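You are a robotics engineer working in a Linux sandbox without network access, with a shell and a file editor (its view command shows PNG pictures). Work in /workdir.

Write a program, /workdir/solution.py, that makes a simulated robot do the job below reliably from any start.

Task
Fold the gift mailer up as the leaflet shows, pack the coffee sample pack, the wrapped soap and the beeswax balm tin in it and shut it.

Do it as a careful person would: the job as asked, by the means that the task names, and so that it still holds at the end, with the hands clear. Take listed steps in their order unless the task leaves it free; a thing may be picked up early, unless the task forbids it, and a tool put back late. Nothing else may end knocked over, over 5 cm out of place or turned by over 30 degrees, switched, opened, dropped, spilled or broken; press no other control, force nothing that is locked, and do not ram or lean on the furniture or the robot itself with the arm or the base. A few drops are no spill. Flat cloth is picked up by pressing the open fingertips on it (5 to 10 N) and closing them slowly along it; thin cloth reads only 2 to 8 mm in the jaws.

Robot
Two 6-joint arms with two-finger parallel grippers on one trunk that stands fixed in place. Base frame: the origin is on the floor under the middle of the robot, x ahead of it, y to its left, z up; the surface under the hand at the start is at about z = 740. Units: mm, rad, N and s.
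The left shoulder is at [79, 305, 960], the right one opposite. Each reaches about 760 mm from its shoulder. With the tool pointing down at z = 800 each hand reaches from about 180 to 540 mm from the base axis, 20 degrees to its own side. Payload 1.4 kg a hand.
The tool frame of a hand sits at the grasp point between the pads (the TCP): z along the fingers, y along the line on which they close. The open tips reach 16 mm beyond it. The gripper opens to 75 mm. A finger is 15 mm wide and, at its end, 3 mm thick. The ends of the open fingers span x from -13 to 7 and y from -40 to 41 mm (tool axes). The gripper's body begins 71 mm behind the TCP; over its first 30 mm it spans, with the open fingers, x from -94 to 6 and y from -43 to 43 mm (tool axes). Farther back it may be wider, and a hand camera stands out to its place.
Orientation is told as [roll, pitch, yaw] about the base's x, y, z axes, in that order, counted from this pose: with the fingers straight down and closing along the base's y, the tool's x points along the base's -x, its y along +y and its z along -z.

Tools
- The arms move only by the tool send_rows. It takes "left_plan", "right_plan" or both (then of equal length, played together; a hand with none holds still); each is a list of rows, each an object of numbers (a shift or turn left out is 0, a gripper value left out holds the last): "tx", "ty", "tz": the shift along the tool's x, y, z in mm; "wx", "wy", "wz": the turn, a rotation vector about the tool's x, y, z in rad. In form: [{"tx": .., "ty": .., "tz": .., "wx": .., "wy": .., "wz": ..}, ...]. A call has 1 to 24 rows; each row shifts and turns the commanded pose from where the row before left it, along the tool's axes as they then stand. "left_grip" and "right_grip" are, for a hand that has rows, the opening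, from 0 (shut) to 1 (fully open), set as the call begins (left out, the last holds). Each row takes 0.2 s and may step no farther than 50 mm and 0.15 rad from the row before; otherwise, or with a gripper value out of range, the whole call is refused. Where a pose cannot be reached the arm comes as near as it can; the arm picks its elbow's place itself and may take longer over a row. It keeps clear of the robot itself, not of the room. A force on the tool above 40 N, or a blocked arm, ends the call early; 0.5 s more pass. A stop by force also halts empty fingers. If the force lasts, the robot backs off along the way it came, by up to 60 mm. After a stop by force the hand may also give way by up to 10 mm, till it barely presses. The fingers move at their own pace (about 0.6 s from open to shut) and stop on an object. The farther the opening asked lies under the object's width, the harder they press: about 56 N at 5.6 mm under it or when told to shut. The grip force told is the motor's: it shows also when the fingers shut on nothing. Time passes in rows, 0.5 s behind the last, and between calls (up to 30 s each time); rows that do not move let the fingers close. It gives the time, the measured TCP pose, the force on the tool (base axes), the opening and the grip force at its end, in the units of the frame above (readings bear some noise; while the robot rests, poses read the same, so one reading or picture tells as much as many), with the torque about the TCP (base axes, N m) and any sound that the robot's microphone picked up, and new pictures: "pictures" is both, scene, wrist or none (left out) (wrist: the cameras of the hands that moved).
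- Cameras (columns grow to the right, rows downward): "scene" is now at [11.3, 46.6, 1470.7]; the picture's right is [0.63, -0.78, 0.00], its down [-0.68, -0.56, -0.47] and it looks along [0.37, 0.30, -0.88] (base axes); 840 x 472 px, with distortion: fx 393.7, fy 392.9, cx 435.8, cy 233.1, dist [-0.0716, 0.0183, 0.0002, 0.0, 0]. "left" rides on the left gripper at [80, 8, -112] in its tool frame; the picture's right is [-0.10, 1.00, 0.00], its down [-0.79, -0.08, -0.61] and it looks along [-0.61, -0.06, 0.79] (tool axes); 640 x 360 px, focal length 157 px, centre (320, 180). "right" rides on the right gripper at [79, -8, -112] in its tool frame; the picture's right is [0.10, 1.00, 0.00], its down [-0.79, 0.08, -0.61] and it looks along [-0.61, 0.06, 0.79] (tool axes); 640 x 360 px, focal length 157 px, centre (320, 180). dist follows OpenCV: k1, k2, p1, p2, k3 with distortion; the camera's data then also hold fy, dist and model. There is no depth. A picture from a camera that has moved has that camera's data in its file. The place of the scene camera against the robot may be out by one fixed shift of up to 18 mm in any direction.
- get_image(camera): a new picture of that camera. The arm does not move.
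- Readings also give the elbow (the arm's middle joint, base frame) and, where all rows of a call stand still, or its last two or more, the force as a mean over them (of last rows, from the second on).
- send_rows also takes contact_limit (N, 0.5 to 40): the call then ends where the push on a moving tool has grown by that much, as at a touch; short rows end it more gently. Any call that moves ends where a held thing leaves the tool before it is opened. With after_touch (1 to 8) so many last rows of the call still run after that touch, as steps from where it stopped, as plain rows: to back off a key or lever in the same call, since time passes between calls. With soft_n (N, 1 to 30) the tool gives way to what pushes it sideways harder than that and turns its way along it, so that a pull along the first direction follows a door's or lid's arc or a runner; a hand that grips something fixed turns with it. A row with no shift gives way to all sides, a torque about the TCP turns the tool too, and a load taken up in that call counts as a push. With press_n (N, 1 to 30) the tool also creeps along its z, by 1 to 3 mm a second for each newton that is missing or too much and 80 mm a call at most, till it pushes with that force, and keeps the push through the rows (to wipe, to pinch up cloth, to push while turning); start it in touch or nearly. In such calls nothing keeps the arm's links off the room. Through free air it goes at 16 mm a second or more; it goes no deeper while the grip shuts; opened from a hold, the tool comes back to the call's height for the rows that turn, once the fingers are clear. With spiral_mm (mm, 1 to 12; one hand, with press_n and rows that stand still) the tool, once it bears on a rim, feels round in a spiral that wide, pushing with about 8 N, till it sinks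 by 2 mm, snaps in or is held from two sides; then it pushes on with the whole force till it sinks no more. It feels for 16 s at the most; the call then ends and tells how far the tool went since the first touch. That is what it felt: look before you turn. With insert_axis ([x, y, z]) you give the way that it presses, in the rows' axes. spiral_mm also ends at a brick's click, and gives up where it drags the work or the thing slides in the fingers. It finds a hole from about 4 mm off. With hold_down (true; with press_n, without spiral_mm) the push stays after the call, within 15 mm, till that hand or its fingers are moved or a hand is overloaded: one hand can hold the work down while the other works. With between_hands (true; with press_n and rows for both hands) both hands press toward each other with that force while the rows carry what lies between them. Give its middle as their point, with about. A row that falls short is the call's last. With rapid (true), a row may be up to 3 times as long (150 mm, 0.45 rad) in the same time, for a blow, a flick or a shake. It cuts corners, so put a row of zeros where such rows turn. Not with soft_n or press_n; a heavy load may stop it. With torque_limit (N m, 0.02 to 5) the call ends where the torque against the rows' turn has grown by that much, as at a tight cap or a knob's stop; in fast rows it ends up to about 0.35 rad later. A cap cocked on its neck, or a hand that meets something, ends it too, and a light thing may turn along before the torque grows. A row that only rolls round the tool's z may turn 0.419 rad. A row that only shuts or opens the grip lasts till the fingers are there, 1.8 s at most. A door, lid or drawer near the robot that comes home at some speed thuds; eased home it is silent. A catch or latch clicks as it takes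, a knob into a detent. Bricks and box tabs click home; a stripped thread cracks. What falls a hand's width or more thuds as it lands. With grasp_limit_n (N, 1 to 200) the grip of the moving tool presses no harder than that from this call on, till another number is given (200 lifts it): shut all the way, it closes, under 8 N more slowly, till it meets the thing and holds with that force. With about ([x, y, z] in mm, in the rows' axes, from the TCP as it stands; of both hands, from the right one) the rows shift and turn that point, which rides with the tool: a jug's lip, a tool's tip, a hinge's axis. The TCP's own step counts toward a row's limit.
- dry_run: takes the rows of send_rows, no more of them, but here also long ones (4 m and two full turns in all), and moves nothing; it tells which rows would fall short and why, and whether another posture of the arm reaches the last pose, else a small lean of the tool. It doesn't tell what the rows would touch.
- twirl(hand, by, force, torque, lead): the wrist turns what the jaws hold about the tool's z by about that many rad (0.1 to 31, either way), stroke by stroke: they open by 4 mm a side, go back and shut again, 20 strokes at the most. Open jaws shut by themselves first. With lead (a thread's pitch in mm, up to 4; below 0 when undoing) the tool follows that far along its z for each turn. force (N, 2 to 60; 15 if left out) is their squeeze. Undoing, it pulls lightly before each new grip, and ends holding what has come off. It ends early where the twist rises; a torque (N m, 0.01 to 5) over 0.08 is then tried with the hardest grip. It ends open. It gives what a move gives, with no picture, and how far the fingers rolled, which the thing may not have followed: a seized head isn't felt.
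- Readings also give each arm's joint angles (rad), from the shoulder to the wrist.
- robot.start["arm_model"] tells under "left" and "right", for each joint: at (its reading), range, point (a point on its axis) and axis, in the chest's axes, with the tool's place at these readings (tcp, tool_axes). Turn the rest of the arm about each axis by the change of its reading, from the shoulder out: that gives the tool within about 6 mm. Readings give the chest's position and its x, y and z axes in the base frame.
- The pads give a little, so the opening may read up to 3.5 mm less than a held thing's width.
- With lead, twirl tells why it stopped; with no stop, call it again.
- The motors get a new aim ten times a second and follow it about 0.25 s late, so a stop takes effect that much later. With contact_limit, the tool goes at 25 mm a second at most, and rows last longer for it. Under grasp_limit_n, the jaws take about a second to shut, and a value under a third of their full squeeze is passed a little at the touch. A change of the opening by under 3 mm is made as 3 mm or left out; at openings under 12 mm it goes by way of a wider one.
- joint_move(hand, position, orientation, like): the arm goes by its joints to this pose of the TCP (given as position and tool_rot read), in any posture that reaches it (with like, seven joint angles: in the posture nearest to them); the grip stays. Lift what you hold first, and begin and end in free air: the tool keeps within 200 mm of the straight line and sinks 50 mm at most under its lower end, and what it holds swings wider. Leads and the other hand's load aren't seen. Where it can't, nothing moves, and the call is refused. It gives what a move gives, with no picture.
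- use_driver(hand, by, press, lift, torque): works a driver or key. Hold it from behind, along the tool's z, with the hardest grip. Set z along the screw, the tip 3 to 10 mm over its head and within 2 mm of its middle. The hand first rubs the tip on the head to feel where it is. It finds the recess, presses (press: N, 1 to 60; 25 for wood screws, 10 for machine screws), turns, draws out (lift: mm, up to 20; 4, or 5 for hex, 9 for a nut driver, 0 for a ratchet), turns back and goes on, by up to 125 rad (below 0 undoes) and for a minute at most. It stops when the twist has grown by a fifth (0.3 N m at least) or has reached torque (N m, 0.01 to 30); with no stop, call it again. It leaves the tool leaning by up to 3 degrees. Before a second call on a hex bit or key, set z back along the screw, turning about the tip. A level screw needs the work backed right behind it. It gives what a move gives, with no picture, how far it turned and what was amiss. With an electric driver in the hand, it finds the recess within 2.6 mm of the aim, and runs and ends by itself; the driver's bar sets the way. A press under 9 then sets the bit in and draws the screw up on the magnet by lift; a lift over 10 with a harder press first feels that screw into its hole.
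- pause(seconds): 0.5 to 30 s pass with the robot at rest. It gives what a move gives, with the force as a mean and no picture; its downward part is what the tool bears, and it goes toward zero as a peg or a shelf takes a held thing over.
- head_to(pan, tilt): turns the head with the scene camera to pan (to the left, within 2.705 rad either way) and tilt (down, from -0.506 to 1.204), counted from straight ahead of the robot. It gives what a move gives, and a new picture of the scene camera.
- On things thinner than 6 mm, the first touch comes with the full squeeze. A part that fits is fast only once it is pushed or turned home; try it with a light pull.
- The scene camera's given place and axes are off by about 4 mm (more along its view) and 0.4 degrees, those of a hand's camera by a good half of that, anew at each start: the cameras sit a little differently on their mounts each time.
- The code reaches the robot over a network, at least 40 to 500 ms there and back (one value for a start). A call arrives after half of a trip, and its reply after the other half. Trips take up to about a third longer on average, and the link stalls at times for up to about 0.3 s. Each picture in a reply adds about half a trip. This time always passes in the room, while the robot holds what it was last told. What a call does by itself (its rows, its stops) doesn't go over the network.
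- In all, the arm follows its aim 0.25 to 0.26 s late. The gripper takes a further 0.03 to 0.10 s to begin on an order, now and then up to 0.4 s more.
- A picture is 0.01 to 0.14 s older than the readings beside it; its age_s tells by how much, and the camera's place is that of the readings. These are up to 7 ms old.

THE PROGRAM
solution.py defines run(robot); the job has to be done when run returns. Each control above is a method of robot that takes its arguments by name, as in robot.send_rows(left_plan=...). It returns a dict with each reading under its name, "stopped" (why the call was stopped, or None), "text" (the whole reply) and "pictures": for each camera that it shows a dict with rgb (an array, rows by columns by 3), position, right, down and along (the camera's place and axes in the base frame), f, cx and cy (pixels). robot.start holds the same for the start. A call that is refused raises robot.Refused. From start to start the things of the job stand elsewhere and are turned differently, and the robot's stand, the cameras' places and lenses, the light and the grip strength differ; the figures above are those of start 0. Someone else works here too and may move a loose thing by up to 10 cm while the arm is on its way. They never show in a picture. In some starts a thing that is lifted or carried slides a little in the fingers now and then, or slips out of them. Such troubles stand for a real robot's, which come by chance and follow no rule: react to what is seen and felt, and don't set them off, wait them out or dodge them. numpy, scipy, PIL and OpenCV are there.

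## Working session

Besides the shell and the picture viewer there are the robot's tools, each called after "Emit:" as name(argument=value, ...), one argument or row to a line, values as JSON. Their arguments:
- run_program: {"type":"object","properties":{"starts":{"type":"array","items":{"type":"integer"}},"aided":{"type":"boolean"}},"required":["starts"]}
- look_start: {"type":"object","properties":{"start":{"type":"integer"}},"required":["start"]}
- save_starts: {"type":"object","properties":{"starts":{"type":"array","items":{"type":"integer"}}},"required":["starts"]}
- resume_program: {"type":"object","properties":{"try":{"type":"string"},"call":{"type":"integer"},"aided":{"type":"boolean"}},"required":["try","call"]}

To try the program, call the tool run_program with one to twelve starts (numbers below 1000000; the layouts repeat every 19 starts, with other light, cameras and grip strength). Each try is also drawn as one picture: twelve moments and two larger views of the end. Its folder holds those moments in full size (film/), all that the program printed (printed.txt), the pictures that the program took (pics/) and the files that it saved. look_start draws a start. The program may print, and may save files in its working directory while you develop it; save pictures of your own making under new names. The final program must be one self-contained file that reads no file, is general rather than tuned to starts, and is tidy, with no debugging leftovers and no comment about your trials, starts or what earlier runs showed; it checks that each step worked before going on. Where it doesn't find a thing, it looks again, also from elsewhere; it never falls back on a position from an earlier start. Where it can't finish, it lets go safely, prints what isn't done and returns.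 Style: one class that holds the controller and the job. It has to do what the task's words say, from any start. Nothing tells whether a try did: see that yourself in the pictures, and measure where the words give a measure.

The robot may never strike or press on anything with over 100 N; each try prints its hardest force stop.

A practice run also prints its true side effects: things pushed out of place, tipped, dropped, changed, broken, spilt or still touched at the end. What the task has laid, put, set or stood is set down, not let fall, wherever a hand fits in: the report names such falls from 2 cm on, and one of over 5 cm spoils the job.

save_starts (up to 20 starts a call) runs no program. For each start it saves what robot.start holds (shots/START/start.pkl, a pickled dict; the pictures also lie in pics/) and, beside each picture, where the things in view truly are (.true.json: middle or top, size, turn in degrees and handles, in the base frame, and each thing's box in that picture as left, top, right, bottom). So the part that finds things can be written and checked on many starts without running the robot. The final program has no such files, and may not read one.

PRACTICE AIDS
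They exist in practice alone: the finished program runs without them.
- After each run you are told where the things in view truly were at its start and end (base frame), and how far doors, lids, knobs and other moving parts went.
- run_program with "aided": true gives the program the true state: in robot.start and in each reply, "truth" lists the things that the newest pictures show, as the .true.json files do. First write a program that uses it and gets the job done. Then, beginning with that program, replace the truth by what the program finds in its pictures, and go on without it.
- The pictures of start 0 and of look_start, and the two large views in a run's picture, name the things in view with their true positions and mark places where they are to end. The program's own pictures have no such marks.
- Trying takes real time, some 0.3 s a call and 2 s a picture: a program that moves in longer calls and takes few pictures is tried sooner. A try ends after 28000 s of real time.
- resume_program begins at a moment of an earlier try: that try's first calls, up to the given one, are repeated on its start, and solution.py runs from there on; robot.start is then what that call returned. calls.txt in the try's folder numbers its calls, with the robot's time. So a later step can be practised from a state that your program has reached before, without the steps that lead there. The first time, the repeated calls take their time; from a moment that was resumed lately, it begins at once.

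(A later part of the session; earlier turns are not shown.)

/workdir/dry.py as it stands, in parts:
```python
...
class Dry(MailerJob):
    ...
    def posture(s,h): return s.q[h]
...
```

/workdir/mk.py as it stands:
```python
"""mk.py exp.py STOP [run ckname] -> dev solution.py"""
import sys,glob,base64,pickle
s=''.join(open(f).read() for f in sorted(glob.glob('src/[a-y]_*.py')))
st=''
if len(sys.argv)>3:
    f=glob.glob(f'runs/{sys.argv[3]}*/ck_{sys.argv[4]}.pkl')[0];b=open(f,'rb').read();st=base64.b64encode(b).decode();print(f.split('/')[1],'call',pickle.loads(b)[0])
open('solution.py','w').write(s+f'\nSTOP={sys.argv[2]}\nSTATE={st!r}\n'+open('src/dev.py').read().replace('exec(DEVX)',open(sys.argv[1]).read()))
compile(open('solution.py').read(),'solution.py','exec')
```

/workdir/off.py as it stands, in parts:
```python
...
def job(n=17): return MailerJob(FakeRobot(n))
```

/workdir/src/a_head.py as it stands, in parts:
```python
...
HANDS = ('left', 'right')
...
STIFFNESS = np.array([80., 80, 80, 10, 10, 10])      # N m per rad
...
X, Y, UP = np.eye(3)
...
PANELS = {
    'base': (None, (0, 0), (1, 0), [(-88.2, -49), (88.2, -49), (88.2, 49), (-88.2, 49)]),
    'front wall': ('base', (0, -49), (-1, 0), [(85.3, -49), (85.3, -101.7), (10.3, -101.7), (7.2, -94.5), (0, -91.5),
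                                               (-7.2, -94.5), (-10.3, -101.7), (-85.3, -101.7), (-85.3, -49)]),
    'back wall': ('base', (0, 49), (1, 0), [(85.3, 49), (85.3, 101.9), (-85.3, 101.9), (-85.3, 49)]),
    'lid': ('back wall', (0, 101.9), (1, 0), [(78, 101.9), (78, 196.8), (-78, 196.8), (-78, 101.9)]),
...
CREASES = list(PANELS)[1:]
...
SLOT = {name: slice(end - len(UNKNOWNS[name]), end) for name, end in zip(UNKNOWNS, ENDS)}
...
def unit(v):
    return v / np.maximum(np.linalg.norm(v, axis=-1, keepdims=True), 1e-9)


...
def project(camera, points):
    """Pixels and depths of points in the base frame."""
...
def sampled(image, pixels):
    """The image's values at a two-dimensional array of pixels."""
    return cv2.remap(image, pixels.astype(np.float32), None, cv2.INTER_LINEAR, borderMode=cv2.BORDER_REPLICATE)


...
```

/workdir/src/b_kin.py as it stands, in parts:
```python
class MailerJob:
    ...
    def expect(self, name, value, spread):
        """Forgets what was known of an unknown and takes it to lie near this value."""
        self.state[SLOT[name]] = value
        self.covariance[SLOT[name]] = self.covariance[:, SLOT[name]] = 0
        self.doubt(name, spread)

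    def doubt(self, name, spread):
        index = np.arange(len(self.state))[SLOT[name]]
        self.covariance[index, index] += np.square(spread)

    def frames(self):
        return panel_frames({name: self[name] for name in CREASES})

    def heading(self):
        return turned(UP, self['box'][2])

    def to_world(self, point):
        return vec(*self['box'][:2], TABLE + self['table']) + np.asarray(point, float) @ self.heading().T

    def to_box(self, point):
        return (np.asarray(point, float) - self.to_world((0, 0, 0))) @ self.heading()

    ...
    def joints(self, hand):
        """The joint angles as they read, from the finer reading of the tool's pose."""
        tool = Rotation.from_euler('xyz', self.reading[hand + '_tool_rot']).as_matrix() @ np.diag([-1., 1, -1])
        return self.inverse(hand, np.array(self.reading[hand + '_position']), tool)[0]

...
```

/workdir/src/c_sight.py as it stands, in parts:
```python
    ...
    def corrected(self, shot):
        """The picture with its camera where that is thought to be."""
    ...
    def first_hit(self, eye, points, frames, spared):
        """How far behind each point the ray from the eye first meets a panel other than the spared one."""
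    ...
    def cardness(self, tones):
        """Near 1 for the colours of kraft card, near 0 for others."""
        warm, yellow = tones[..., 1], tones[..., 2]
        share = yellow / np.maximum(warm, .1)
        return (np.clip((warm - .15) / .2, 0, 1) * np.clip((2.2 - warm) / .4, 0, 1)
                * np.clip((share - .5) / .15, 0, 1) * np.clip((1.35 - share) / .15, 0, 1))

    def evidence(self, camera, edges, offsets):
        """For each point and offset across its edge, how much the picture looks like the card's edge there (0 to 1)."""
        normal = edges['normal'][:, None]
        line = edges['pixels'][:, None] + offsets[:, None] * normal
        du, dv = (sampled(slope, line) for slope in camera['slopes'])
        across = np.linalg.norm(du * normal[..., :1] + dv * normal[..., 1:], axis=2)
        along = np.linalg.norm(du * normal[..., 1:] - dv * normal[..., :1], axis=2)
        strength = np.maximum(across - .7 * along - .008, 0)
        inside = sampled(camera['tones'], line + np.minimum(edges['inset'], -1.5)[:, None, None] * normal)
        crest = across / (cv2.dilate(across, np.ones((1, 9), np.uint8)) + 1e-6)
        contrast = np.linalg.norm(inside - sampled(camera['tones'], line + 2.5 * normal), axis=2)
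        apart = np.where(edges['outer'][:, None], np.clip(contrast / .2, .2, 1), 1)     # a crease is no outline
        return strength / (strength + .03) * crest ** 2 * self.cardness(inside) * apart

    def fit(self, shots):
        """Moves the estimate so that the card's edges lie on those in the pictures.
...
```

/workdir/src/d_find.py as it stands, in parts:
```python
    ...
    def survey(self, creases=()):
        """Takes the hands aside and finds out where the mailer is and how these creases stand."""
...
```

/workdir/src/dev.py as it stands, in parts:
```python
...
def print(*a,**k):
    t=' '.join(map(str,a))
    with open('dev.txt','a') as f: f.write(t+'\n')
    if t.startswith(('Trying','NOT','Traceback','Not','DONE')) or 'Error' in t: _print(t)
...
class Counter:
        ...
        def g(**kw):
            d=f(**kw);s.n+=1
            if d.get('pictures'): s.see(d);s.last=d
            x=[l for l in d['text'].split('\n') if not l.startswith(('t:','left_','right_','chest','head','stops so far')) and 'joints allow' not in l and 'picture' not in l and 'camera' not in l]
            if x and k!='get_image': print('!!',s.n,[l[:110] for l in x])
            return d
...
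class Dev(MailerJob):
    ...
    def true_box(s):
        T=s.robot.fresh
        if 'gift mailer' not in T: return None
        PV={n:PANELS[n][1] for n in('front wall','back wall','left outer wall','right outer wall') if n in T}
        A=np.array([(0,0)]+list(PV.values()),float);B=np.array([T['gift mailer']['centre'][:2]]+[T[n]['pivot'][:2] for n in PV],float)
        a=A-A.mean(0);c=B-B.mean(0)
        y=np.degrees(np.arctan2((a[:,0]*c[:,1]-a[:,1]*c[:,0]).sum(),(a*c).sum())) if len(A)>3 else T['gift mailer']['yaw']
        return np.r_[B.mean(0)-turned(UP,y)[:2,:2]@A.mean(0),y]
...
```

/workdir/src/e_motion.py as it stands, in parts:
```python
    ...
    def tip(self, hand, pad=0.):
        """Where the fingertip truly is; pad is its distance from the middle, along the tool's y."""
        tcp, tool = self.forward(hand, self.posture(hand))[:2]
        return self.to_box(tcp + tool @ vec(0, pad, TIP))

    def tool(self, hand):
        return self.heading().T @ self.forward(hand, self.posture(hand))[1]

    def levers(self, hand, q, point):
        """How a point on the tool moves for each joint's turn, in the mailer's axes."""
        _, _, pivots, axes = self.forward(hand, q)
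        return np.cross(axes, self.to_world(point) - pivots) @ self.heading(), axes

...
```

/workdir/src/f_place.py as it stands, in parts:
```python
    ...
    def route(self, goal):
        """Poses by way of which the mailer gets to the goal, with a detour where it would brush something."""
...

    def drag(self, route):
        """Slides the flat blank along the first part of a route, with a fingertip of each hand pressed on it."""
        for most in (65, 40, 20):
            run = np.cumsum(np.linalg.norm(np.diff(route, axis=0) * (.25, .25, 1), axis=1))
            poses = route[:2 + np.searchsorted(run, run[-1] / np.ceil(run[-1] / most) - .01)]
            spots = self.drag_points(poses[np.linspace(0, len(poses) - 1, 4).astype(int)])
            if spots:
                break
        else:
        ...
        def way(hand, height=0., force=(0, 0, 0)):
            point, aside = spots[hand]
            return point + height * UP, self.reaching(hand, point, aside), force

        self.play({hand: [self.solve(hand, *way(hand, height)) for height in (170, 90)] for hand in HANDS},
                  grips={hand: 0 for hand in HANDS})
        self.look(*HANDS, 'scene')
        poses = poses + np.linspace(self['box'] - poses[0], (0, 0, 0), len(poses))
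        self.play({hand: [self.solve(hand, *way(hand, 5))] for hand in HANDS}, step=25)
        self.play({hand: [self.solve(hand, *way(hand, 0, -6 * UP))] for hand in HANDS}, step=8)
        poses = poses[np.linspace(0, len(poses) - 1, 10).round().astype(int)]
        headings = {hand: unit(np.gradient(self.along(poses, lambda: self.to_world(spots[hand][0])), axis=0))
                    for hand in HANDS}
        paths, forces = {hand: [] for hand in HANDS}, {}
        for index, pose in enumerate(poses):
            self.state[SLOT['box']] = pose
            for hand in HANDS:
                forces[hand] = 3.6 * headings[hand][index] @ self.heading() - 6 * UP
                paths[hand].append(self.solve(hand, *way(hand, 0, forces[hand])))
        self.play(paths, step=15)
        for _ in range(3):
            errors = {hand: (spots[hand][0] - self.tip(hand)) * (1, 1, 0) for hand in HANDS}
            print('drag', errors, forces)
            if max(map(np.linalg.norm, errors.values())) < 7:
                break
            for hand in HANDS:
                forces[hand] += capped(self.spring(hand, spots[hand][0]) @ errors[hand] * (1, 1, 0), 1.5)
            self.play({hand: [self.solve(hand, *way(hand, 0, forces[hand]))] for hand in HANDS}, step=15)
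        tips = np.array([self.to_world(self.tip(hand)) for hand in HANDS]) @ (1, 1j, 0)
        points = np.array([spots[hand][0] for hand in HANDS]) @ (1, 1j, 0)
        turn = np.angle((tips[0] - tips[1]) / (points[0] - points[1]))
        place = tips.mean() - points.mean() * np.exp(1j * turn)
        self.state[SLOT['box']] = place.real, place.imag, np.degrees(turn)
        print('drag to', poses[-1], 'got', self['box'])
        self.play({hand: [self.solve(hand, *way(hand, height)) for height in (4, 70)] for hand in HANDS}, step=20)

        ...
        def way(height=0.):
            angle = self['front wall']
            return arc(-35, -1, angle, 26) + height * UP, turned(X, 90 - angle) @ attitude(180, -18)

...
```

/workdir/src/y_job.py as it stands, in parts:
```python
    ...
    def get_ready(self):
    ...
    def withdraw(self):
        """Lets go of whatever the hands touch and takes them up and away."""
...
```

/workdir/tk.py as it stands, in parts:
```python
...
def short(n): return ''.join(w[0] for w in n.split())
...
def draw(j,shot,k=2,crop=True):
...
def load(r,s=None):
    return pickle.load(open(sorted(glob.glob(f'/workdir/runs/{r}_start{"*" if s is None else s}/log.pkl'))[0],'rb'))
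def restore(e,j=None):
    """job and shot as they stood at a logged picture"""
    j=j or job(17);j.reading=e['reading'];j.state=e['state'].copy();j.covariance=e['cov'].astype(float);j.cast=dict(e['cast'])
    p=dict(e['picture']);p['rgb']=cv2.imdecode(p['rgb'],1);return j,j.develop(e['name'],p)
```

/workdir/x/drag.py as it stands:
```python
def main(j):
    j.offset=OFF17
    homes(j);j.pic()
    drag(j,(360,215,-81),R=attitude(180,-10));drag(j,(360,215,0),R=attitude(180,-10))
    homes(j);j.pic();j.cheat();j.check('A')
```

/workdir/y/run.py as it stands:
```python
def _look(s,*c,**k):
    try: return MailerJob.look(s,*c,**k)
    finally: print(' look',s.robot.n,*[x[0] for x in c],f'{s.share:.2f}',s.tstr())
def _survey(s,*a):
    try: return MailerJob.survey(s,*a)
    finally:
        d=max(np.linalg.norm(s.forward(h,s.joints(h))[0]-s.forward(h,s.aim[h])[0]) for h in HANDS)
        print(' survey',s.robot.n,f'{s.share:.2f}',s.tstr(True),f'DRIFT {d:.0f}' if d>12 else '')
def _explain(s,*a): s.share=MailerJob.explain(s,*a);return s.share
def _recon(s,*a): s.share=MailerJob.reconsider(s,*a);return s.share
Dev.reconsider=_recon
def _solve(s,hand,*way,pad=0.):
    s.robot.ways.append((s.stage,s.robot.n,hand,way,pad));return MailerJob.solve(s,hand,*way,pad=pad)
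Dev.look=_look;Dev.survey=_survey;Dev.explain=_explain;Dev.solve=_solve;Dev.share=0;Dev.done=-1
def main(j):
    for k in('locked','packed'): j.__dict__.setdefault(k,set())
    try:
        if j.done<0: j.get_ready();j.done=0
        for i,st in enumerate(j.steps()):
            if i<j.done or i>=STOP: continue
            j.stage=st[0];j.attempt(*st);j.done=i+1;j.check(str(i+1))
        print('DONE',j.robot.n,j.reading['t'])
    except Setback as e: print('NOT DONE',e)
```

```bash
cd /workdir && for s in 12 16; do echo ---- $s; grep -v "^drag {" runs/085_start$s/dev.txt | cut -c1-170; done
```

```text
---- 12
 look 7 l r s 0.99 box [329.  52. -41.] err [-2.   3.3  0.8] 
drag to [375. 174.   7.] got [376.1 177.4   7.6]
 survey 13 0.98 box [365. 144.  -8.] err [-2.5  4.2  0.7]  
 look 17 l r s 0.99 box [365. 144.  -8.] err [-2.1  4.4  0.8] 
drag to [375. 174.   7.] got [377.6 176.6   6.8]
 survey 23 0.98 box [373. 166.   1.] err [-2.6  4.5  0.1]  
 look 27 l r s 0.99 box [373. 166.   1.] err [-2.2  4.5  0.6] 
drag to [375. 174.   7.] got [376.5 173.8   5.6]
 survey 33 0.97 box [376. 169.   3.] err [-2.6  4.2  0.4]  
 look 35 l 0.99 box [376. 169.   3.] err [-4.2  3.6  0.8] 
tips [-29.2 -42.6   5.8] [ -29.3 -110.3    2.8]
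edge 52.7 53.4 14.2
 look 45 l 1.00 box [376. 166.   3.] err [-4.8  4.5  0.9] 
 survey 49 0.98 box [376. 166.   3.] err [-2.9  4.7  0.8] fw=25 
== checkpoint 1 49 box [376. 166.   3.] err [-2.9  4.7  0.8] fw=25
 look 51 l 0.99 box [376. 166.   3.] err [-3.2  4.4  0.9] 
tips [-20.8 191.    4.5] [-21.3 252.8   1.6]
edge 46.89999999999998 46.8 15.2
 look 61 l 0.99 box [376. 169.   3.] err [-3.5  4.8  1. ] tf=26(23)
 survey 65 0.99 box [376. 169.   3.] err [-2.8  4.5  0.8] fw=25 tf=26 
== checkpoint 2 65 box [376. 169.   3.] err [-2.8  4.5  0.8] fw=25 tf=26
 look 67 l 1.00 box [376. 169.   3.] err [-4.   3.9  0.9] 
 look 71 r 0.99 box [376. 169.   3.] err [-3.4  5.9  0.6] 
 look 78 l 0.98 box [376. 169.   3.] err [-3.7  2.8  1.4] 
 survey 92 0.94 box [372. 179.   5.] err [-0.8  6.8  1.1] fw=84 bw=79 tf=24 
== checkpoint 3 92 box [372. 179.   5.] err [-0.8  6.8  1.1] fw=84 bw=79 tf=24
 look 95 l 0.98 box [372. 179.   5.] err [-1.6  6.1  1.6] 
 survey 106 0.99 box [412. 201. -85.] err [-3.   6.5  1.5] tf=24 
 look 108 l 0.92 box [412. 201. -84.] err [-2.7  6.4  1.2] 
 look 112 r 0.98 box [412. 201. -84.] err [-2.1  7.5  1.1] 
 look 119 r 0.63 box [412. 201. -84.] err [-0.3  8.9  1.3] 
 survey 130 0.80 box [413. 201. -84.] err [-2.   7.7  1.3] tf=24 rfe=75 
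== checkpoint 4 130 box [413. 201. -84.] err [-2.   7.7  1.3] tf=24 rfe=75
 look 132 r 0.83 box [413. 201. -84.] err [-1.7  8.4  1.4] bw=72(78)
 look 136 l 0.97 box [413. 201. -84.] err [-1.6  7.1  1.7] bw=72(78)
 look 143 l 0.61 box [413. 201. -84.] err [-1.6  8.1  1.5] bw=72(78)
 survey 154 0.80 box [413. 201. -84.] err [-0.9  7.7  1. ] tf=24 lfe=83 lbe=80(84) rfe=75 
== checkpoint 5 154 box [413. 201. -84.] err [-0.9  7.7  1. ] tf=24 lfe=83 lbe=80(84) rfe=75
 look 156 r 0.91 box [413. 201. -84.] err [0.1 7.9 1.5] bw=72(77)
 look 164 l 0.98 box [416. 203. -85.] err [-2.1  7.1  1.5] 
 look 171 l 0.94 box [418. 201. -85.] err [-2.   6.1  0.8] low=9(12) lwt=5(0) liw=4(0)
!! 185 ['heard: click']
lock [-87.   -2.9   4.8] 9.5 1.6
 survey 196 0.89 box [417. 202. -86.] err [-1.5  9.6  1.6] tf=24 low=90 lwt=82 liw=97 rfe=75 
== checkpoint 6 196 box [417. 202. -86.] err [-1.5  9.6  1.6] tf=24 low=90 lwt=82 liw=97 rfe=75
 look 198 l 0.99 box [417. 203. -86.] err [-2.2  8.7  1.4] 
 look 206 r 0.81 box [420. 203. -85.] err [-1.1 10.2  1. ] 
 look 213 r 0.73 box [424. 204. -85.] err [-3.9 10.4  1.1] row=10(13) rwt=5(-0) riw=5(0)
lock [94.   1.2  4.5] 9.0 0.4
lock [93.7  1.   4.6] 8.3 1.1
lock [94.   1.1  4.5] 8.8 0.8
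lock [94.3  0.3  4.7] 9.5 0.3
 survey 261 0.87 box [423. 203. -85.] err [-1.2  9.4  1.7] tf=24 low=90 lwt=82 liw=97 rfe=78(89) row=3(-2) rwt=28(83) riw=-1(97) 
 look 264 l 0.99 box [423. 203. -85.] err [-2.6  8.1  1.6] rfe=78(89) rbe=68(90)
 survey 275 0.95 box [408. 196. -85.] err [-1.3  9.9  1.8] tf=24 low=90 lwt=82 liw=97 rfe=78(89) rbe=68(90) rwt=28(83) riw=-1(97) 
 look 277 l 0.97 box [408. 196. -84.] err [-2.1  9.7  1.5] rwt=28(83) riw=-1(97)
 look 286 r 0.75 box [410. 198. -84.] err [-1.7  8.   1.6] row=3(-2) rwt=28(84) riw=-1(97)
 look 292 r 0.70 box [409. 197. -84.] err [-3.1  9.1  1.8] rbe=68(90) rwt=28(84) riw=-1(97)
lock [88.9  1.6  6. ] 8.7 0.2
lock [88.5  2.5  5.6] 9.5 0.0
lock [89.8  1.6  5.5] 9.4 0.1
lock [94.7 -0.   5.7] 8.8 0.1
 survey 340 0.88 box [408. 195. -84.] err [-1.8  9.4  1.3] tf=24 low=90 lwt=82 liw=97 rfe=77(89) rbe=63(90) row=3(-1) rwt=28(83) riw=-0(97) 
 look 342 l 0.97 box [408. 195. -84.] err [-2.   8.9  1.9] rwt=28(83) riw=-0(97)
 look 351 r 0.77 box [411. 195. -84.] err [-1.8  8.3  1.5] row=3(-2) rwt=28(84) riw=-0(97)
 look 357 r 0.70 box [412. 194. -84.] err [-4.6 11.1  1.8] rfe=77(88) rbe=63(90) rwt=28(84) riw=-0(97)
lock [93.9  1.7  5.8] 9.2 1.1
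lock [93.5  1.1  5.7] 8.3 1.0
lock [93.8  1.   5.6] 8.7 1.4
lock [93.7 -0.8  5.6] 9.4 0.6
 survey 404 0.85 box [409. 193. -84.] err [-1.9  9.5  1.6] tf=24 low=90 lwt=82 liw=97 rfe=78(89) rbe=62(90) row=3(-1) rwt=29(83) riw=-0(97) 
 look 406 l 0.97 box [409. 193. -84.] err [-1.9  9.7  1.9] l=1(-2) rwt=29(83) riw=-0(97)
 look 415 r 0.76 box [412. 194. -84.] err [-3.4  8.2  1.7] row=3(-2) rwt=29(84) riw=-0(97)
 look 421 r 0.67 box [412. 191. -84.] err [-4.5 11.3  2. ] rfe=78(88) rbe=62(90) rwt=29(84) riw=-0(98)
lock [93.4 -0.4  5.8] 9.4 1.0
lock [93.4  0.7  6.1] 8.8 0.5
lock [91.4  0.9  5.9] 8.3 0.0
lock [92.8 -0.1  6. ] 8.8 0.1
 survey 467 0.88 box [411. 189. -84.] err [-2.2  9.6  1.9] tf=24 low=90 lwt=82 liw=97 rfe=78(89) rbe=62(90) row=3(-1) rwt=29(83) riw=-0(97) 
NOT DONE could not roll the right side wall
---- 16
 look 7 l r s 0.97 box [337. 110. 139.] err [12.4 -6.4 -0.6] 
drag to [385.8 141.1  92.7] got [385.2 141.4  90.8]
 survey 16 0.97 box [383. 128. 110.] err [12.2 -6.3 -0. ]  
 look 20 l r s 0.98 box [383. 128. 111.] err [ 7.6 -8.7 -0.6] 
drag to [392.3 149.8  55.9] got [393.1 147.   54.7]
 survey 26 0.97 box [409. 146.  84.] err [ 8.6 -8.6 -0.7]  
 look 30 l r s 0.99 box [409. 146.  84.] err [ 7.4 -8.2 -0.7] 
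drag to [405.7 146.   43.2] got [402.7 144.3  41.6]
 survey 39 0.98 box [421. 147.  60.] err [ 7.7 -8.9 -0.8]  
 look 43 l r s 0.99 box [421. 147.  60.] err [ 8.  -8.1 -0.8] 
drag to [375. 174.   7.] got [372.1 174.    5.7]
 survey 52 0.98 box [403. 163.  28.] err [ 7.4 -7.3 -0.5]  
 look 56 l r s 0.99 box [403. 163.  28.] err [ 7.3 -7.5 -0.4] 
drag to [375. 174.   7.] got [372.2 174.3   5.2]
 survey 65 0.96 box [388. 175.  15.] err [ 7.3 -7.5 -0.9]  
 look 69 l r s 0.99 box [388. 175.  15.] err [ 7.9 -7.4 -0.9] 
drag to [375. 174.   7.] got [370.  174.4   6. ]
 survey 76 0.98 box [379. 180.  12.] err [ 7.7 -6.8 -1.2]  
 look 78 l 0.99 box [379. 180.  12.] err [ 6.3 -7.3 -0.6] 
tips [-30.4 -41.1   5.1] [ -30.9 -108.7    1.8]
edge 52.7 49.8 14.6
 look 88 l 0.99 box [379. 179.  12.] err [ 5.8 -7.6 -0.9] 
 survey 92 0.98 box [379. 179.  12.] err [ 8.4 -6.6 -1.1] fw=25 
== checkpoint 1 92 box [379. 179.  12.] err [ 8.4 -6.6 -1.1] fw=25
 look 94 l 1.00 box [379. 179.  12.] err [ 7.9 -5.5 -1.1] 
tips [-21.1 190.3   2.7] [-21.  252.1  -0. ]
edge 46.89999999999998 49.0 14.2
 look 104 l 0.99 box [378. 181.  12.] err [ 8.7 -4.5 -0.6] 
 survey 108 0.98 box [378. 181.  12.] err [ 8.5 -6.5 -1.1] fw=25 tf=15 
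 look 110 l 1.00 box [378. 181.  12.] err [ 7.8 -5.9 -0.8] 
tips [-22.7 191.1   3.5] [-22.9 252.9   0.5]
edge 46.89999999999998 43.3 15.2
 look 121 l 1.00 box [379. 181.  12.] err [ 7.6 -4.8 -0.6] tf=39(35)
 survey 125 0.98 box [379. 181.  12.] err [ 7.9 -5.7 -1.1] fw=25 tf=39(36) 
== checkpoint 2 125 box [379. 181.  12.] err [ 7.9 -5.7 -1.1] fw=25 tf=39(36)
 look 127 l 1.00 box [379. 181.  12.] err [ 7.3 -5.4 -0.6] 
 look 131 r 0.99 box [379. 181.  12.] err [ 7.3 -6.3 -0.9] 
 look 138 l 0.99 box [379. 182.  12.] err [ 6.7 -7.6 -0.6] 
 survey 152 0.96 box [368. 185.  22.] err [ 7.4 -5.2 -1.2] fw=88 bw=47(51) l=9(3) tf=39 lfe=-13(-9) 
 look 155 l 0.96 box [368. 185.  22.] err [ 7.2 -5.6 -0.9] l=9(5) lfe=-13(-9) rfe=-13(-4)
 survey 166 0.91 box [367. 185.   9.] err [ 6.3 -5.3 -1.2] fw=84(88) bw=46(50) l=9(5) tf=39 lfe=-13(-9) rfe=-13(-4) 
 look 168 l 0.91 box [367. 185.   9.] err [ 7.4 -5.4 -1.2] fw=84(88) lfe=-13(-9)
 look 172 r 0.97 box [366. 185.   8.] err [ 8.3 -4.6 -1. ] fw=84(87) bw=42(49) lfe=-13(-9) rfe=-13(-3)
 look 179 l 0.70 box [366. 185.   8.] err [ 7.  -5.3  0.2] fw=146(140) bw=34(49) tf=31(38) lfe=-24(-8) rfe=-24(-8)
 survey 193 0.95 box [363. 202.  13.] err [ 7.6 -5.7 -1.3] fw=88 bw=77 l=2 tf=32 lfe=-13(-7) 
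== checkpoint 3 193 box [363. 202.  13.] err [ 7.6 -5.7 -1.3] fw=88 bw=77 l=2 tf=32 lfe=-13(-7)
 look 196 l 0.99 box [363. 202.  13.] err [ 7.1 -6.1 -0.9] lfe=-13(-8) rfe=-13(-2)
 survey 206 0.46 box [402. 211. -82.] err [  5.3  -6.4 179.1] l=2 tf=32 lfe=-13(-8) rfe=-13(-2) 
Trying again to fold in the right ears: the mailer is not to be seen.
 survey 212 0.58 box [402. 211. -82.] err [  5.1  -6.9 178.9] l=2 tf=32 lfe=-13(-8) rfe=-13(-4) 
NOT DONE the mailer is not to be seen
```

```bash
cd /workdir && cat off.py mont.py && cat > t28.py <<'E'
from tk import *
ims=[]
for s,n in((1,222),(16,206)):
    L=load('085',s);e=[e for e in L if e['n']==n][0];j,sh=restore(e)
    print(s,j['box'],e['box'],[ (short(c),round(j[c])) for c in CREASES if abs(j[c])>2])
    ims.append(draw(j,sh))
    j.doubt('box',(12,12,6));print(j.fit([sh]),j['box'])
    ims.append(draw(j,sh))
cv2.imwrite('v/a.png',np.vstack([np.hstack([cv2.resize(i,(640,360)) for i in ims[k:k+2]]) for k in(0,2)]))
E
python t28.py
```

```text
"""offline MailerJob"""
import glob,pickle
_s=''.join(open(f).read() for f in sorted(glob.glob('/workdir/src/[a-y]_*.py')))
exec(_s)
np.set_printoptions(precision=1,suppress=True,linewidth=200)
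class FakeRobot:
    def __init__(s,n=17): s.start=pickle.load(open(f'/workdir/shots/{n}/start.pkl','rb'))
def job(n=17): return MailerJob(FakeRobot(n))
import sys,cv2,numpy as np
def mont(files,out,cols,scale=1.0,labels=None):
    ims=[cv2.imread(f) if isinstance(f,str) else f for f in files]
    ims=[cv2.resize(i,None,fx=scale,fy=scale,interpolation=cv2.INTER_AREA if scale<1 else cv2.INTER_CUBIC) for i in ims]
    h=max(i.shape[0] for i in ims);w=max(i.shape[1] for i in ims)
    rows=(len(ims)+cols-1)//cols
    M=np.zeros((rows*h,cols*w,3),np.uint8)
    for k,i in enumerate(ims):
        r,c=divmod(k,cols);M[r*h:r*h+i.shape[0],c*w:c*w+i.shape[1]]=i
        if labels: cv2.putText(M,str(labels[k]),(c*w+5,r*h+20),0,0.6,(0,255,255),2)
    cv2.imwrite(out,M)
1 [407.  211.  -83.6] [416.1 210.1 -84. ] [('fw', 82), ('bw', 75), ('tf', 24)]
(np.float64(7.328911840585132), np.float64(0.5029894367538151)) [411.  215.5 -83.6]
16 [407.  202.  -83.6] [402.1 211.3 -82. ] [('fw', 88), ('bw', 76), ('l', 3), ('tf', 33), ('lfe', -8), ('rfe', -2)]
(np.float64(-5.403184186951052), np.float64(0.42010594877069385)) [409.5 205.4 -83.4]
```

View /workdir/v/a.png

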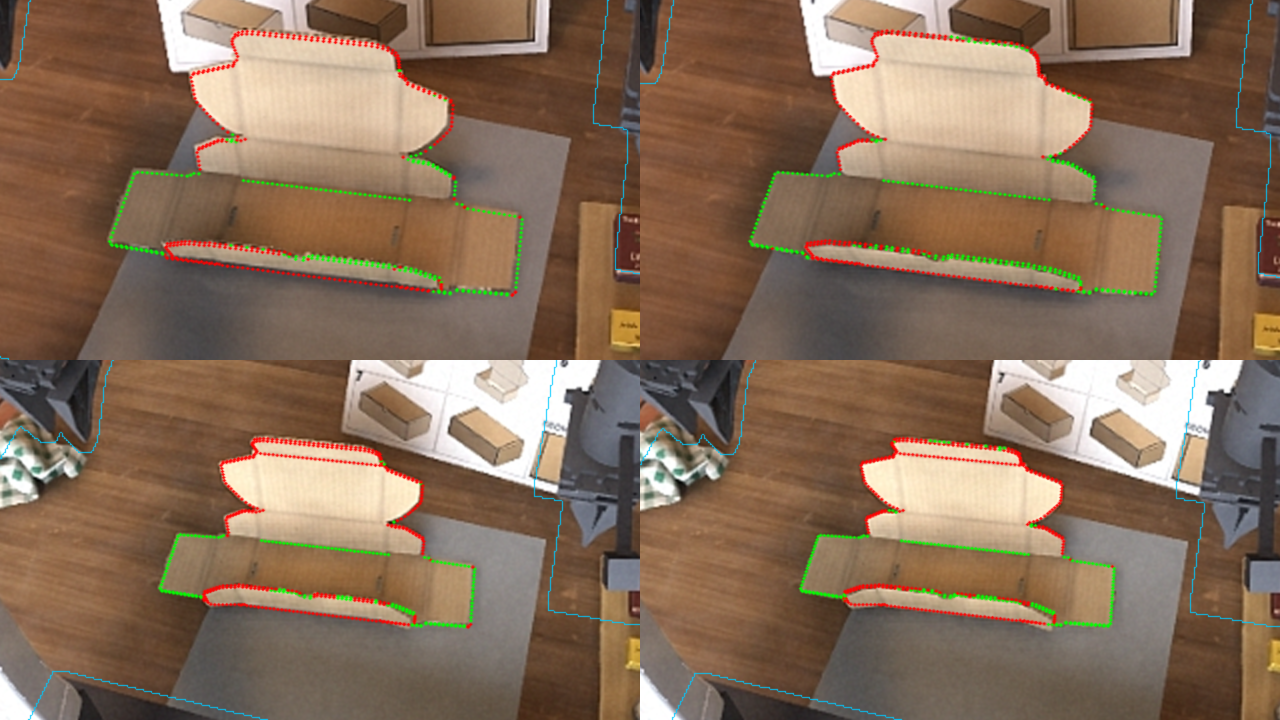

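```bash
cd /workdir && cat > t29.py <<'E'
from tk import *
# tones on the faces of panels, all logged pictures
out=[]
for s in (1,2,3,8,12,16):
    L=load('085',s);j=job(17);print(s,{k:v.round(2).tolist() for k,v in L[-1]['cast'].items()})
    for e in L[::2]:
        if e['box'] is None or (s in(1,16) and e['n']>{1:222,16:206}[s]): continue
        j,sh=restore(e,j)
        if np.hypot(*(j['box'][:2]-e['box'][:2]))>16: continue
        cam=j.corrected(sh);fr=j.frames();eye=j.to_box(cam['place'])
        for k,(nm,(R,t)) in enumerate(fr.items()):
            if nm not in('base','lid','back wall','front wall','left lid wing','right outer wall','left inner wall'): continue
            c=np.mean(PANELS[nm][3],0);P=np.array([R@(c[0]+a,c[1]+b,1.3)+t for a in(-8,0,8) for b in(-8,0,8)])
            vis=j.first_hit(eye,P,fr,np.full(9,k))>-2
            px,d=project(cam,j.to_world(P));h,w=sh['hidden'].shape
            if not vis.all() or (px<3).any() or (px>(w-4,h-4)).any() or sh['hidden'][px[:,1].astype(int),px[:,0].astype(int)].any() or abs(unit(eye-P[4])@R[:,2])<.25: continue
            T=np.median(sampled(sh['tones'],px[None])[0],0);rgb=np.median(sampled(sh['rgb'],px[None])[0],0)
            out.append((s,e['n'],sh['name']=='scene',k,*T,*rgb,j.cardness(T)))
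out=np.array(out);np.save('x/tones.npy',out)
for s in (1,2,3,8,12,16):
  for c in(1,0):
    o=out[(out[:,0]==s)&(out[:,2]==c)];b=o[o[:,-1]<.7]
    print(s,c,len(o),'bad',len(b),'warm',np.percentile(o[:,5],[2,50,98]).round(2).tolist(),'yel',np.percentile(o[:,6],[2,50,98]).round(2).tolist(),[ (r[4:7].round(2).tolist(),r[7:10].astype(int).tolist()) for r in b[::max(1,len(b)//2)][:2]])
E
python t29.py
```

```text
1 {'scene': [5.059999942779541, 0.1599999964237213, 0.12999999523162842], 'left': [5.090000152587891, 0.12999999523162842, 0.07000000029802322], 'right': [4.789999961853027, 0.09000000357627869, 0.029999999329447746]}
2 {'scene': [5.059999942779541, -0.15000000596046448, -0.10999999940395355], 'left': [4.949999809265137, -0.05000000074505806, -0.10000000149011612], 'right': [4.869999885559082, 0.009999999776482582, 0.019999999552965164]}
3 {'scene': [5.269999980926514, 0.009999999776482582, -0.009999999776482582], 'left': [5.059999942779541, -0.25999999046325684, -0.27000001072883606], 'right': [5.070000171661377, -0.14000000059604645, -0.11999999731779099]}
8 {'scene': [5.199999809265137, 0.05999999865889549, 0.07000000029802322], 'left': [5.210000038146973, 0.0, 0.009999999776482582], 'right': [5.090000152587891, 0.05000000074505806, 0.05000000074505806]}
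12 {'scene': [5.130000114440918, 0.10999999940395355, 0.10000000149011612], 'left': [4.920000076293945, 0.019999999552965164, -0.03999999910593033], 'right': [4.869999885559082, 0.07999999821186066, 0.09000000357627869]}
16 {'scene': [4.869999885559082, 0.20999999344348907, 0.1899999976158142], 'left': [4.71999979019165, 0.019999999552965164, 0.029999999329447746], 'right': [4.71999979019165, -0.12999999523162842, -0.10000000149011612]}
1 1 49 bad 7 warm [0.13, 0.56, 0.88] yel [0.05, 0.44, 0.73] [([-0.64, -0.13, -0.15], [74, 72, 73]), ([-0.25, 0.2, 0.11], [124, 106, 91])]
1 0 70 bad 1 warm [0.32, 0.64, 0.87] yel [0.25, 0.55, 0.75] [([-0.06, 0.28, 0.19], [113, 97, 85])]
2 1 47 bad 0 warm [0.36, 0.65, 0.98] yel [0.31, 0.54, 0.85] []
2 0 82 bad 0 warm [0.43, 0.67, 1.07] yel [0.38, 0.56, 0.94] []
3 1 110 bad 2 warm [0.31, 0.58, 1.12] yel [0.34, 0.52, 0.98] [([0.25, 0.29, 0.34], [255, 239, 201]), ([0.25, 0.29, 0.34], [254, 238, 200])]
3 0 147 bad 3 warm [0.29, 0.68, 1.17] yel [0.31, 0.57, 1.04] [([-1.39, 0.24, 0.15], [32, 30, 29]), ([0.37, 0.24, 0.27], [222, 223, 207])]
8 1 52 bad 2 warm [0.28, 0.66, 0.96] yel [0.25, 0.56, 0.85] [([0.19, 0.27, 0.25], [234, 213, 179]), ([-0.1, 0.25, 0.17], [161, 141, 133])]
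8 0 101 bad 7 warm [0.21, 0.65, 0.98] yel [0.24, 0.55, 0.9] [([0.28, 0.27, 0.26], [219, 201, 169]), ([0.36, 0.16, 0.23], [254, 254, 222])]
12 1 81 bad 9 warm [0.28, 0.59, 0.95] yel [0.22, 0.5, 0.86] [([0.15, 0.28, 0.22], [206, 179, 151]), ([0.17, 0.28, 0.23], [210, 182, 154])]
12 0 115 bad 20 warm [0.08, 0.6, 0.98] yel [0.14, 0.5, 0.86] [([-1.39, 0.17, 0.06], [24, 20, 19]), ([0.67, 0.15, 0.17], [255, 243, 212])]
16 1 32 bad 2 warm [0.08, 0.43, 0.69] yel [0.05, 0.38, 0.59] [([0.02, -0.09, -0.1], [128, 120, 115]), ([-0.28, 0.18, 0.14], [99, 85, 70])]
16 0 85 bad 0 warm [0.45, 0.65, 0.88] yel [0.36, 0.56, 0.75] []
```

```bash
cd /workdir && python - <<'E'
import re
s=open('src/c_sight.py').read()
a=s.index("        warm, yellow = tones[..., 1], tones[..., 2]");b=s.index("    def evidence")
s=s[:a]+'''        bright, warm, yellow = np.moveaxis(tones, -1, 0)
        palest = np.clip(.03 - .5 * bright, -.1, .12)           # strong light washes the colour out
        hue = (yellow + .13) / np.maximum(warm + .15, .1)
        return (np.clip((warm - palest) / .15, 0, 1) * np.clip((2.2 - warm) / .4, 0, 1)
                * np.clip((hue - .52) / .12, 0, 1) * np.clip((1.4 - hue) / .15, 0, 1))

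'''+s[b:]
open('src/c_sight.py','w').write(s)
s=open('src/f_place.py').read()
s=s.replace("def drag(self, route):","def drag(self, route, N=6, F=3.6):").replace("way(hand, 0, -6 * UP)","way(hand, 0, -N * UP)").replace("forces[hand] = 3.6 * headings[hand][index] @ self.heading() - 6 * UP","forces[hand] = F * headings[hand][index] @ self.heading() - N * UP")
a=s.index("        for _ in range(3):\n            errors = {hand: (spots");b=s.index("        tips = np.array([self.to_world(self.tip(hand))")
s=s[:a]+'''        for hand in HANDS:
            e = self.tip(hand) - spots[hand][0]
            h = headings[hand][-1] @ self.heading()
            lev = self.levers(hand, self.posture(hand), self.tip(hand))[0]
            f = np.linalg.lstsq(lev / 1000 / STIFFNESS[:, None], self.aim[hand] - self.joints(hand), rcond=None)[0]
            print('  ', hand, 'ahead', round(e @ h), 'z', e[2].round(1), 'F', (f @ h).round(1), f[2].round(1), 'lean', round(np.degrees(np.arccos(-self.tool(hand)[2, 2]))), 'radial', (self.tool(hand)[:, 2] @ h).round(2))
'''+s[b:]
open('src/f_place.py','w').write(s)
E
cat y/run.py | sed '/^def main/,$d' > y/base.py
cat y/base.py - > y/drag.py <<'E'
def main(j):
    j.get_ready();j.survey();sg=1
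    for N,F in((6,3.6),(6,2),(6,1),(10,3),(10,5),(14,4),(14,7),(3,1),(10,1.5),(10,8)):
        b0=j.true_box();g=j['box']+(0,0,35*sg);g[:2]=370,190
        print('== N,F',N,F)
        try: j.drag(j.route(g),N,F)
        except Setback as e: print('setback',e);j.withdraw()
        j.survey();b1=j.true_box();print('   ratio',round((b1[2]-b0[2])/35*sg,2));sg=-sg
E
python mk.py y/drag.py 0
cat > t30.py <<'E'
from tk import *
import sys
# share at the logged state, and recovery from a wrong start, on scene pictures
rng=np.random.default_rng(1);R=[]
for s in (1,2,3,8,12,16):
    L=load('085',s);j=job(17);r=[]
    for e in L[1::3]:
        if e['box'] is None or (s in(1,16) and e['n']>{1:222,16:206}[s]): continue
        j,sh=restore(e,j)
        for c in CREASES:
            if c in e['truth']: j.expect(c,e['truth'][c]['now'],2)
        j.doubt('box',(12,12,6));st,cv=j.state.copy(),j.covariance.copy();_,a=j.fit([sh]);b0=j['box']
        j.state,j.covariance=st,cv;j.state[SLOT['box']]=b0+rng.normal(size=3)*(10,10,5);j.fit([sh])
        r.append((a,np.linalg.norm(j['box']-b0)>4,e['n']))
    r=np.array(r);print(s,len(r),np.percentile(r[:,0],[0,10,50]).round(2).tolist(),'lost',r[r[:,1]>0,2])
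E
python t30.py
```

```text
1 21 [0.27, 0.98, 0.99] lost []
2 23 [0.32, 0.74, 0.99] lost [ 5. 16.]
3 40 [0.27, 0.96, 0.99] lost [16.]
8 27 [0.26, 0.74, 0.99] lost [17.]
12 25 [0.9, 0.94, 0.98] lost []
16 19 [0.33, 0.96, 0.98] lost [ 5. 52.]
```

Emit:
run_program(
  starts=[1,12],
  aided=true,
)

```text
start 1: the program ran to its end; ended at 184 s after 105 calls; force stops 0; side effects: none; picture: runs/086_start1/film.png
truly, at the start (base frame, mm): gift mailer middle [327.0, 201.0, 741.0], turned -146.0 degrees; coffee sample pack middle [460.0, -103.0, 756.0], turned -82.0 degrees; gift mailer inside top [329.0, 197.0, 743.0], turned -146.0 degrees; wrapped soap middle [374.0, -114.0, 756.0], turned -82.0 degrees; beeswax balm tin middle [302.0, -124.0, 756.0], turned -82.0 degrees; gift mailer front wall middle [285.0, 263.0, 741.0], turned to 0.0 degrees (shut 90.0, open 0.0); gift mailer back wall middle [369.0, 138.0, 741.0], turned to -0.0 degrees (shut 90.0, open 0.0); gift mailer left outer wall middle [423.0, 264.0, 741.0], turned to -0.0 degrees (shut 90.0, open 0.0); gift mailer left front ear middle [374.0, 321.0, 741.0], turned to -0.0 degrees (shut 90.0, open 0.0); gift mailer left back ear middle [456.0, 198.0, 741.0], turned to 0.0 degrees (shut 90.0, open 0.0); gift mailer right outer wall middle [231.0, 137.0, 741.0], turned to -0.0 degrees (shut 90.0, open 0.0); gift mailer left wall top middle [448.0, 281.0, 741.0], turned to -0.0 degrees (shut 90.0, open 0.0); gift mailer right front ear middle [198.0, 204.0, 741.0], turned to -0.0 degrees (shut 90.0, open 0.0); gift mailer right back ear middle [280.0, 80.0, 741.0], turned to 0.0 degrees (shut 90.0, open 0.0); gift mailer lid middle [410.0, 76.0, 741.0], turned to -0.0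 degrees (shut 90.0, open 0.0); gift mailer right wall top middle [206.0, 120.0, 741.0], turned to -0.0 degrees (shut 90.0, open 0.0)
truly, at the end (base frame, mm): gift mailer middle [307.0, 187.0, 742.0], turned -81.0 degrees; coffee sample pack middle [460.0, -103.0, 756.0], turned -82.0 degrees; gift mailer inside top [311.0, 188.0, 743.0], turned -81.0 degrees; wrapped soap middle [374.0, -114.0, 756.0], turned -82.0 degrees; beeswax balm tin middle [302.0, -124.0, 756.0], turned -82.0 degrees; goods board middle [386.0, -113.0, 744.0], turned -82.0 degrees; gift mailer right inner wall middle [334.0, 15.0, 742.0], turned to 0.0 degrees (shut 90.0, open 0.0); gift mailer right wall top middle [329.0, 44.0, 742.0], turned to -0.0 degrees (shut 90.0, open 0.0); gift mailer left inner wall middle [281.0, 359.0, 742.0], turned to 0.1 degrees (shut 90.0, open 0.0); gift mailer left back ear middle [364.0, 303.0, 742.0], turned to 0.0 degrees (shut 90.0, open 0.0); gift mailer left wall top middle [285.0, 330.0, 742.0], turned to 0.1 degrees (shut 90.0, open 0.0); gift mailer right outer wall middle [325.0, 73.0, 742.0], turned to 0.0 degrees (shut 90.0, open 0.0); gift mailer left lid wing middle [441.0, 305.0, 742.0], turned to 0.0 degrees (shut 90.0, open 0.0); gift mailer left outer wall middle [290.0, 301.0, 742.0], turned to 0.0 degrees (shut 90.0, open 0.0); gift mailer right back ear middle [397.0, 93.0, 742.0], turned to 0.0 degrees (shut 90.0, open 0.0); gift mailer right front ear middle [250.0, 71.0, 742.0], turned to 0.0 degrees (shut 90.0, open 0.0)
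truly, parts that move: gift mailer front wall turns from 90 (shut) to 0 (open) degrees: 0 at the start, 0 to 0 on the way, 0 at the end; gift mailer back wall turns from 90 (shut) to 0 (open) degrees: -0 at the start, -0 to -0 on the way, -0 at the end; gift mailer left outer wall turns from 90 (shut) to 0 (open) degrees: -0 at the start, -0 to -0 on the way, 0 at the end; gift mailer left front ear turns from 90 (shut) to 0 (open) degrees: -0 at the start, -0 to -0 on the way, 0 at the end; gift mailer left back ear turns from 90 (shut) to 0 (open) degrees: 0 at the start, 0 to 0 on the way, 0 at the end; gift mailer right outer wall turns from 90 (shut) to 0 (open) degrees: -0 at the start, -0 to -0 on the way, 0 at the end; gift mailer left wall top turns from 90 (shut) to 0 (open) degrees: -0 at the start, -0.1 to 0.1 on the way, 0.1 at the end; gift mailer right front ear turns from 90 (shut) to 0 (open) degrees: -0 at the start, -0 to -0 on the way, 0 at the end

start 12: the program ran to its end; ended at 164 s after 105 calls; force stops 0; side effects: none; picture: runs/086_start12/film.png
truly, at the start (base frame, mm): gift mailer middle [329.0, 52.0, 741.0], turned -40.0 degrees; coffee sample pack middle [513.0, -255.0, 756.0], turned -101.0 degrees; gift mailer inside top [332.0, 55.0, 743.0], turned -40.0 degrees; wrapped soap middle [428.0, -239.0, 756.0], turned -101.0 degrees; beeswax balm tin middle [356.0, -225.0, 756.0], turned -101.0 degrees; gift mailer front wall middle [281.0, -5.0, 741.0], turned to 0.0 degrees (shut 90.0, open 0.0); gift mailer left front ear middle [200.0, 64.0, 741.0], turned to -0.0 degrees (shut 90.0, open 0.0); gift mailer left outer wall middle [241.0, 126.0, 741.0], turned to -0.0 degrees (shut 90.0, open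 0.0); gift mailer left wall top middle [218.0, 146.0, 741.0], turned to -0.0 degrees (shut 90.0, open 0.0); gift mailer back wall middle [378.0, 110.0, 741.0], turned to -0.0 degrees (shut 90.0, open 0.0); gift mailer left back ear middle [296.0, 177.0, 741.0], turned to 0.0 degrees (shut 90.0, open 0.0); gift mailer left inner wall middle [196.0, 164.0, 741.0], turned to -0.0 degrees (shut 90.0, open 0.0); gift mailer right front ear middle [362.0, -73.0, 741.0], turned to -0.0 degrees (shut 90.0, open 0.0); gift mailer right outer wall middle [417.0, -22.0, 741.0], turned to -0.0 degrees (shut 90.0, open 0.0); gift mailer right back ear middle [458.0, 40.0, 741.0], turned to 0.0 degrees (shut 90.0, open 0.0); gift mailer lid middle [426.0, 166.0, 741.0], turned to -0.0 degrees (shut 90.0, open 0.0)
truly, at the end (base frame, mm): gift mailer middle [360.0, 191.0, 742.0], turned -37.0 degrees; coffee sample pack middle [513.0, -255.0, 756.0], turned -101.0 degrees; gift mailer inside top [362.0, 194.0, 743.0], turned -37.0 degrees; wrapped soap middle [428.0, -239.0, 756.0], turned -101.0 degrees; beeswax balm tin middle [356.0, -225.0, 756.0], turned -101.0 degrees; gift mailer left lid wing middle [375.0, 368.0, 742.0], turned to 0.0 degrees (shut 90.0, open 0.0); gift mailer right front ear middle [399.0, 68.0, 742.0], turned to 0.1 degrees (shut 90.0, open 0.0); gift mailer left back ear middle [321.0, 314.0, 742.0], turned to 0.1 degrees (shut 90.0, open 0.0); gift mailer tuck flap middle [493.0, 365.0, 741.0], turned to 0.0 degrees (shut 90.0, open 0.0); gift mailer lid middle [451.0, 310.0, 742.0], turned to -0.0 degrees (shut 90.0, open 0.0); goods board middle [440.0, -241.0, 744.0], turned -101.0 degrees; gift mailer back wall middle [406.0, 251.0, 742.0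], turned to -0.0 degrees (shut 90.0, open 0.0); gift mailer right inner wall middle [498.0, 85.0, 742.0], turned to 0.0 degrees (shut 90.0, open 0.0); gift mailer right wall top middle [475.0, 103.0, 742.0], turned to -0.0 degrees (shut 90.0, open 0.0); gift mailer right outer wall middle [451.0, 121.0, 742.0], turned to 0.0 degrees (shut 90.0, open 0.0); gift mailer front wall middle [314.0, 131.0, 742.0], turned to -0.0 degrees (shut 90.0, open 0.0)
truly, parts that move: gift mailer front wall turns from 90 (shut) to 0 (open) degrees: 0 at the start, 0 to 0.1 on the way, -0 at the end; gift mailer left front ear turns from 90 (shut) to 0 (open) degrees: -0 at the start, -0 to 0.1 on the way, 0.1 at the end; gift mailer left outer wall turns from 90 (shut) to 0 (open) degrees: -0 at the start, -0 to -0 on the way, -0 at the end; gift mailer left wall top turns from 90 (shut) to 0 (open) degrees: -0 at the start, -0 to -0 on the way, 0 at the end; gift mailer back wall turns from 90 (shut) to 0 (open) degrees: -0 at the start, -0 to -0 on the way, -0 at the end; gift mailer left back ear turns from 90 (shut) to 0 (open) degrees: 0 at the start, 0 to 0.1 on the way, 0.1 at the end; gift mailer left inner wall turns from 90 (shut) to 0 (open) degrees: -0 at the start, -0 to -0 on the way, 0 at the end; gift mailer right front ear turns from 90 (shut) to 0 (open) degrees: -0 at the start, -0 to 0.1 on the way, 0.1 at the end
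```

```bash
cd /workdir && for s in 1 12; do echo --- $s; grep -v "^ look\|^ survey\|^drag to" runs/086_start$s/dev.txt | cut -c1-150 | tr '\n' ' ' | sed 's/== /\n/g' | tr -s ' '; echo; done
```

```text
--- 1

N,F 6 3.6 left ahead 13 z -4.7 F 1.9 -4.2 lean 2 radial 0.01 right ahead 7 z 0.8 F 2.7 -6.8 lean 23 radial 0.17 ratio 0.87 
N,F 6 2 left ahead 2 z -4.8 F 1.1 -3.0 lean 6 radial 0.07 right ahead -9 z 0.1 F 3.9 -4.9 lean 26 radial -0.34 ratio 0.27 
N,F 6 1 left ahead -4 z -3.6 F 1.6 -3.0 lean 5 radial -0.07 right ahead -15 z -2.9 F 2.9 -6.6 lean 25 radial 0.09 ratio 0.69 
N,F 10 3 left ahead -6 z -6.4 F 3.0 -6.9 lean 4 radial 0.05 right ahead -4 z -4.3 F 4.1 -9.1 lean 26 radial -0.38 ratio 0.31 
N,F 10 5 left ahead 16 z -4.1 F 3.2 -7.2 lean 3 radial 0.0 right ahead 5 z -4.7 F 4.3 -8.9 lean 18 radial 0.11 ratio 0.8 
N,F 14 4 left ahead -23 z -6.7 F 5.4 -11.6 lean 1 radial -0.0 right ahead -10 z -3.5 F 5.2 -12.0 lean 10 radial -0.09 ratio 0.6 
N,F 14 7 left ahead 30 z -4.2 F 5.0 -11.5 lean 2 radial 0.03 right ahead -6 z -3.6 F 7.3 -13.6 lean 18 radial 0.28 ratio 0.89 
N,F 3 1 left ahead 6 z -2.5 F 0.1 -1.1 lean 6 radial 0.1 right ahead -1 z -0.7 F 1.0 -2.7 lean 10 radial -0.09 ratio 0.17 
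N,F 10 1.5 left ahead -6 z -3.6 F 2.1 -6.7 lean 6 radial -0.1 right ahead -70 z -5.6 F 9.4 -18.6 lean 13 radial 0.19 ratio 0.43 
N,F 10 8 left ahead 61 z -2.1 F -0.0 -0.5 lean 18 radial 0.3 right ahead 30 z -2.8 F 4.0 -9.6 lean 5 radial 0.07 ratio 0.46 
--- 12

N,F 6 3.6 left ahead -1 z 2.9 F 3.6 -8.2 lean 5 radial -0.02 right ahead 7 z 5.4 F 2.9 -6.4 lean 27 radial 0.45 ratio 0.76 
N,F 6 2 left ahead -23 z 2.7 F 4.0 -8.5 lean 0 radial 0.01 right ahead -4 z 2.8 F 2.5 -6.5 lean 15 radial 0.01 ratio 0.54 
N,F 6 1 left ahead -23 z 3.2 F 2.8 -6.5 lean 10 radial -0.16 right ahead -22 z 1.9 F 5.3 -10.5 lean 19 radial 0.31 ratio 0.41 
N,F 10 3 left ahead -30 z 2.1 F 5.5 -12.5 lean 2 radial -0.03 right ahead -8 z 2.1 F 3.8 -9.9 lean 15 radial -0.07 ratio 0.56 
N,F 10 5 left ahead 1 z 1.0 F 4.9 -10.9 lean 5 radial -0.08 right ahead 4 z 3.7 F 5.1 -10.7 lean 23 radial 0.37 ratio 0.69 
N,F 14 4 left ahead -51 z 1.2 F 7.6 -16.0 lean 6 radial -0.1 right ahead -17 z 1.4 F 5.7 -12.8 lean 17 radial -0.15 ratio 0.45 
N,F 14 7 left ahead 2 z 0.0 F 6.9 -14.0 lean 5 radial -0.08 right ahead 3 z 1.9 F 7.1 -14.2 lean 25 radial 0.41 ratio 0.68 
N,F 3 1 left ahead -10 z 2.2 F 2.2 -4.5 lean 3 radial 0.04 right ahead -11 z 3.1 F 2.2 -3.0 lean 18 radial -0.09 ratio 0.46 
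N,F 10 1.5 left ahead -36 z 2.0 F 4.4 -7.0 lean 12 radial -0.21 right ahead -27 z 0.8 F 5.2 -12.9 lean 19 radial 0.24 ratio 0.26 
N,F 10 8 left ahead 46 z 3.8 F 3.0 -6.3 lean 15 radial 0.25 right ahead 15 z 1.6 F 5.5 -11.0 lean 14 radial -0.05 ratio 0.7 
```

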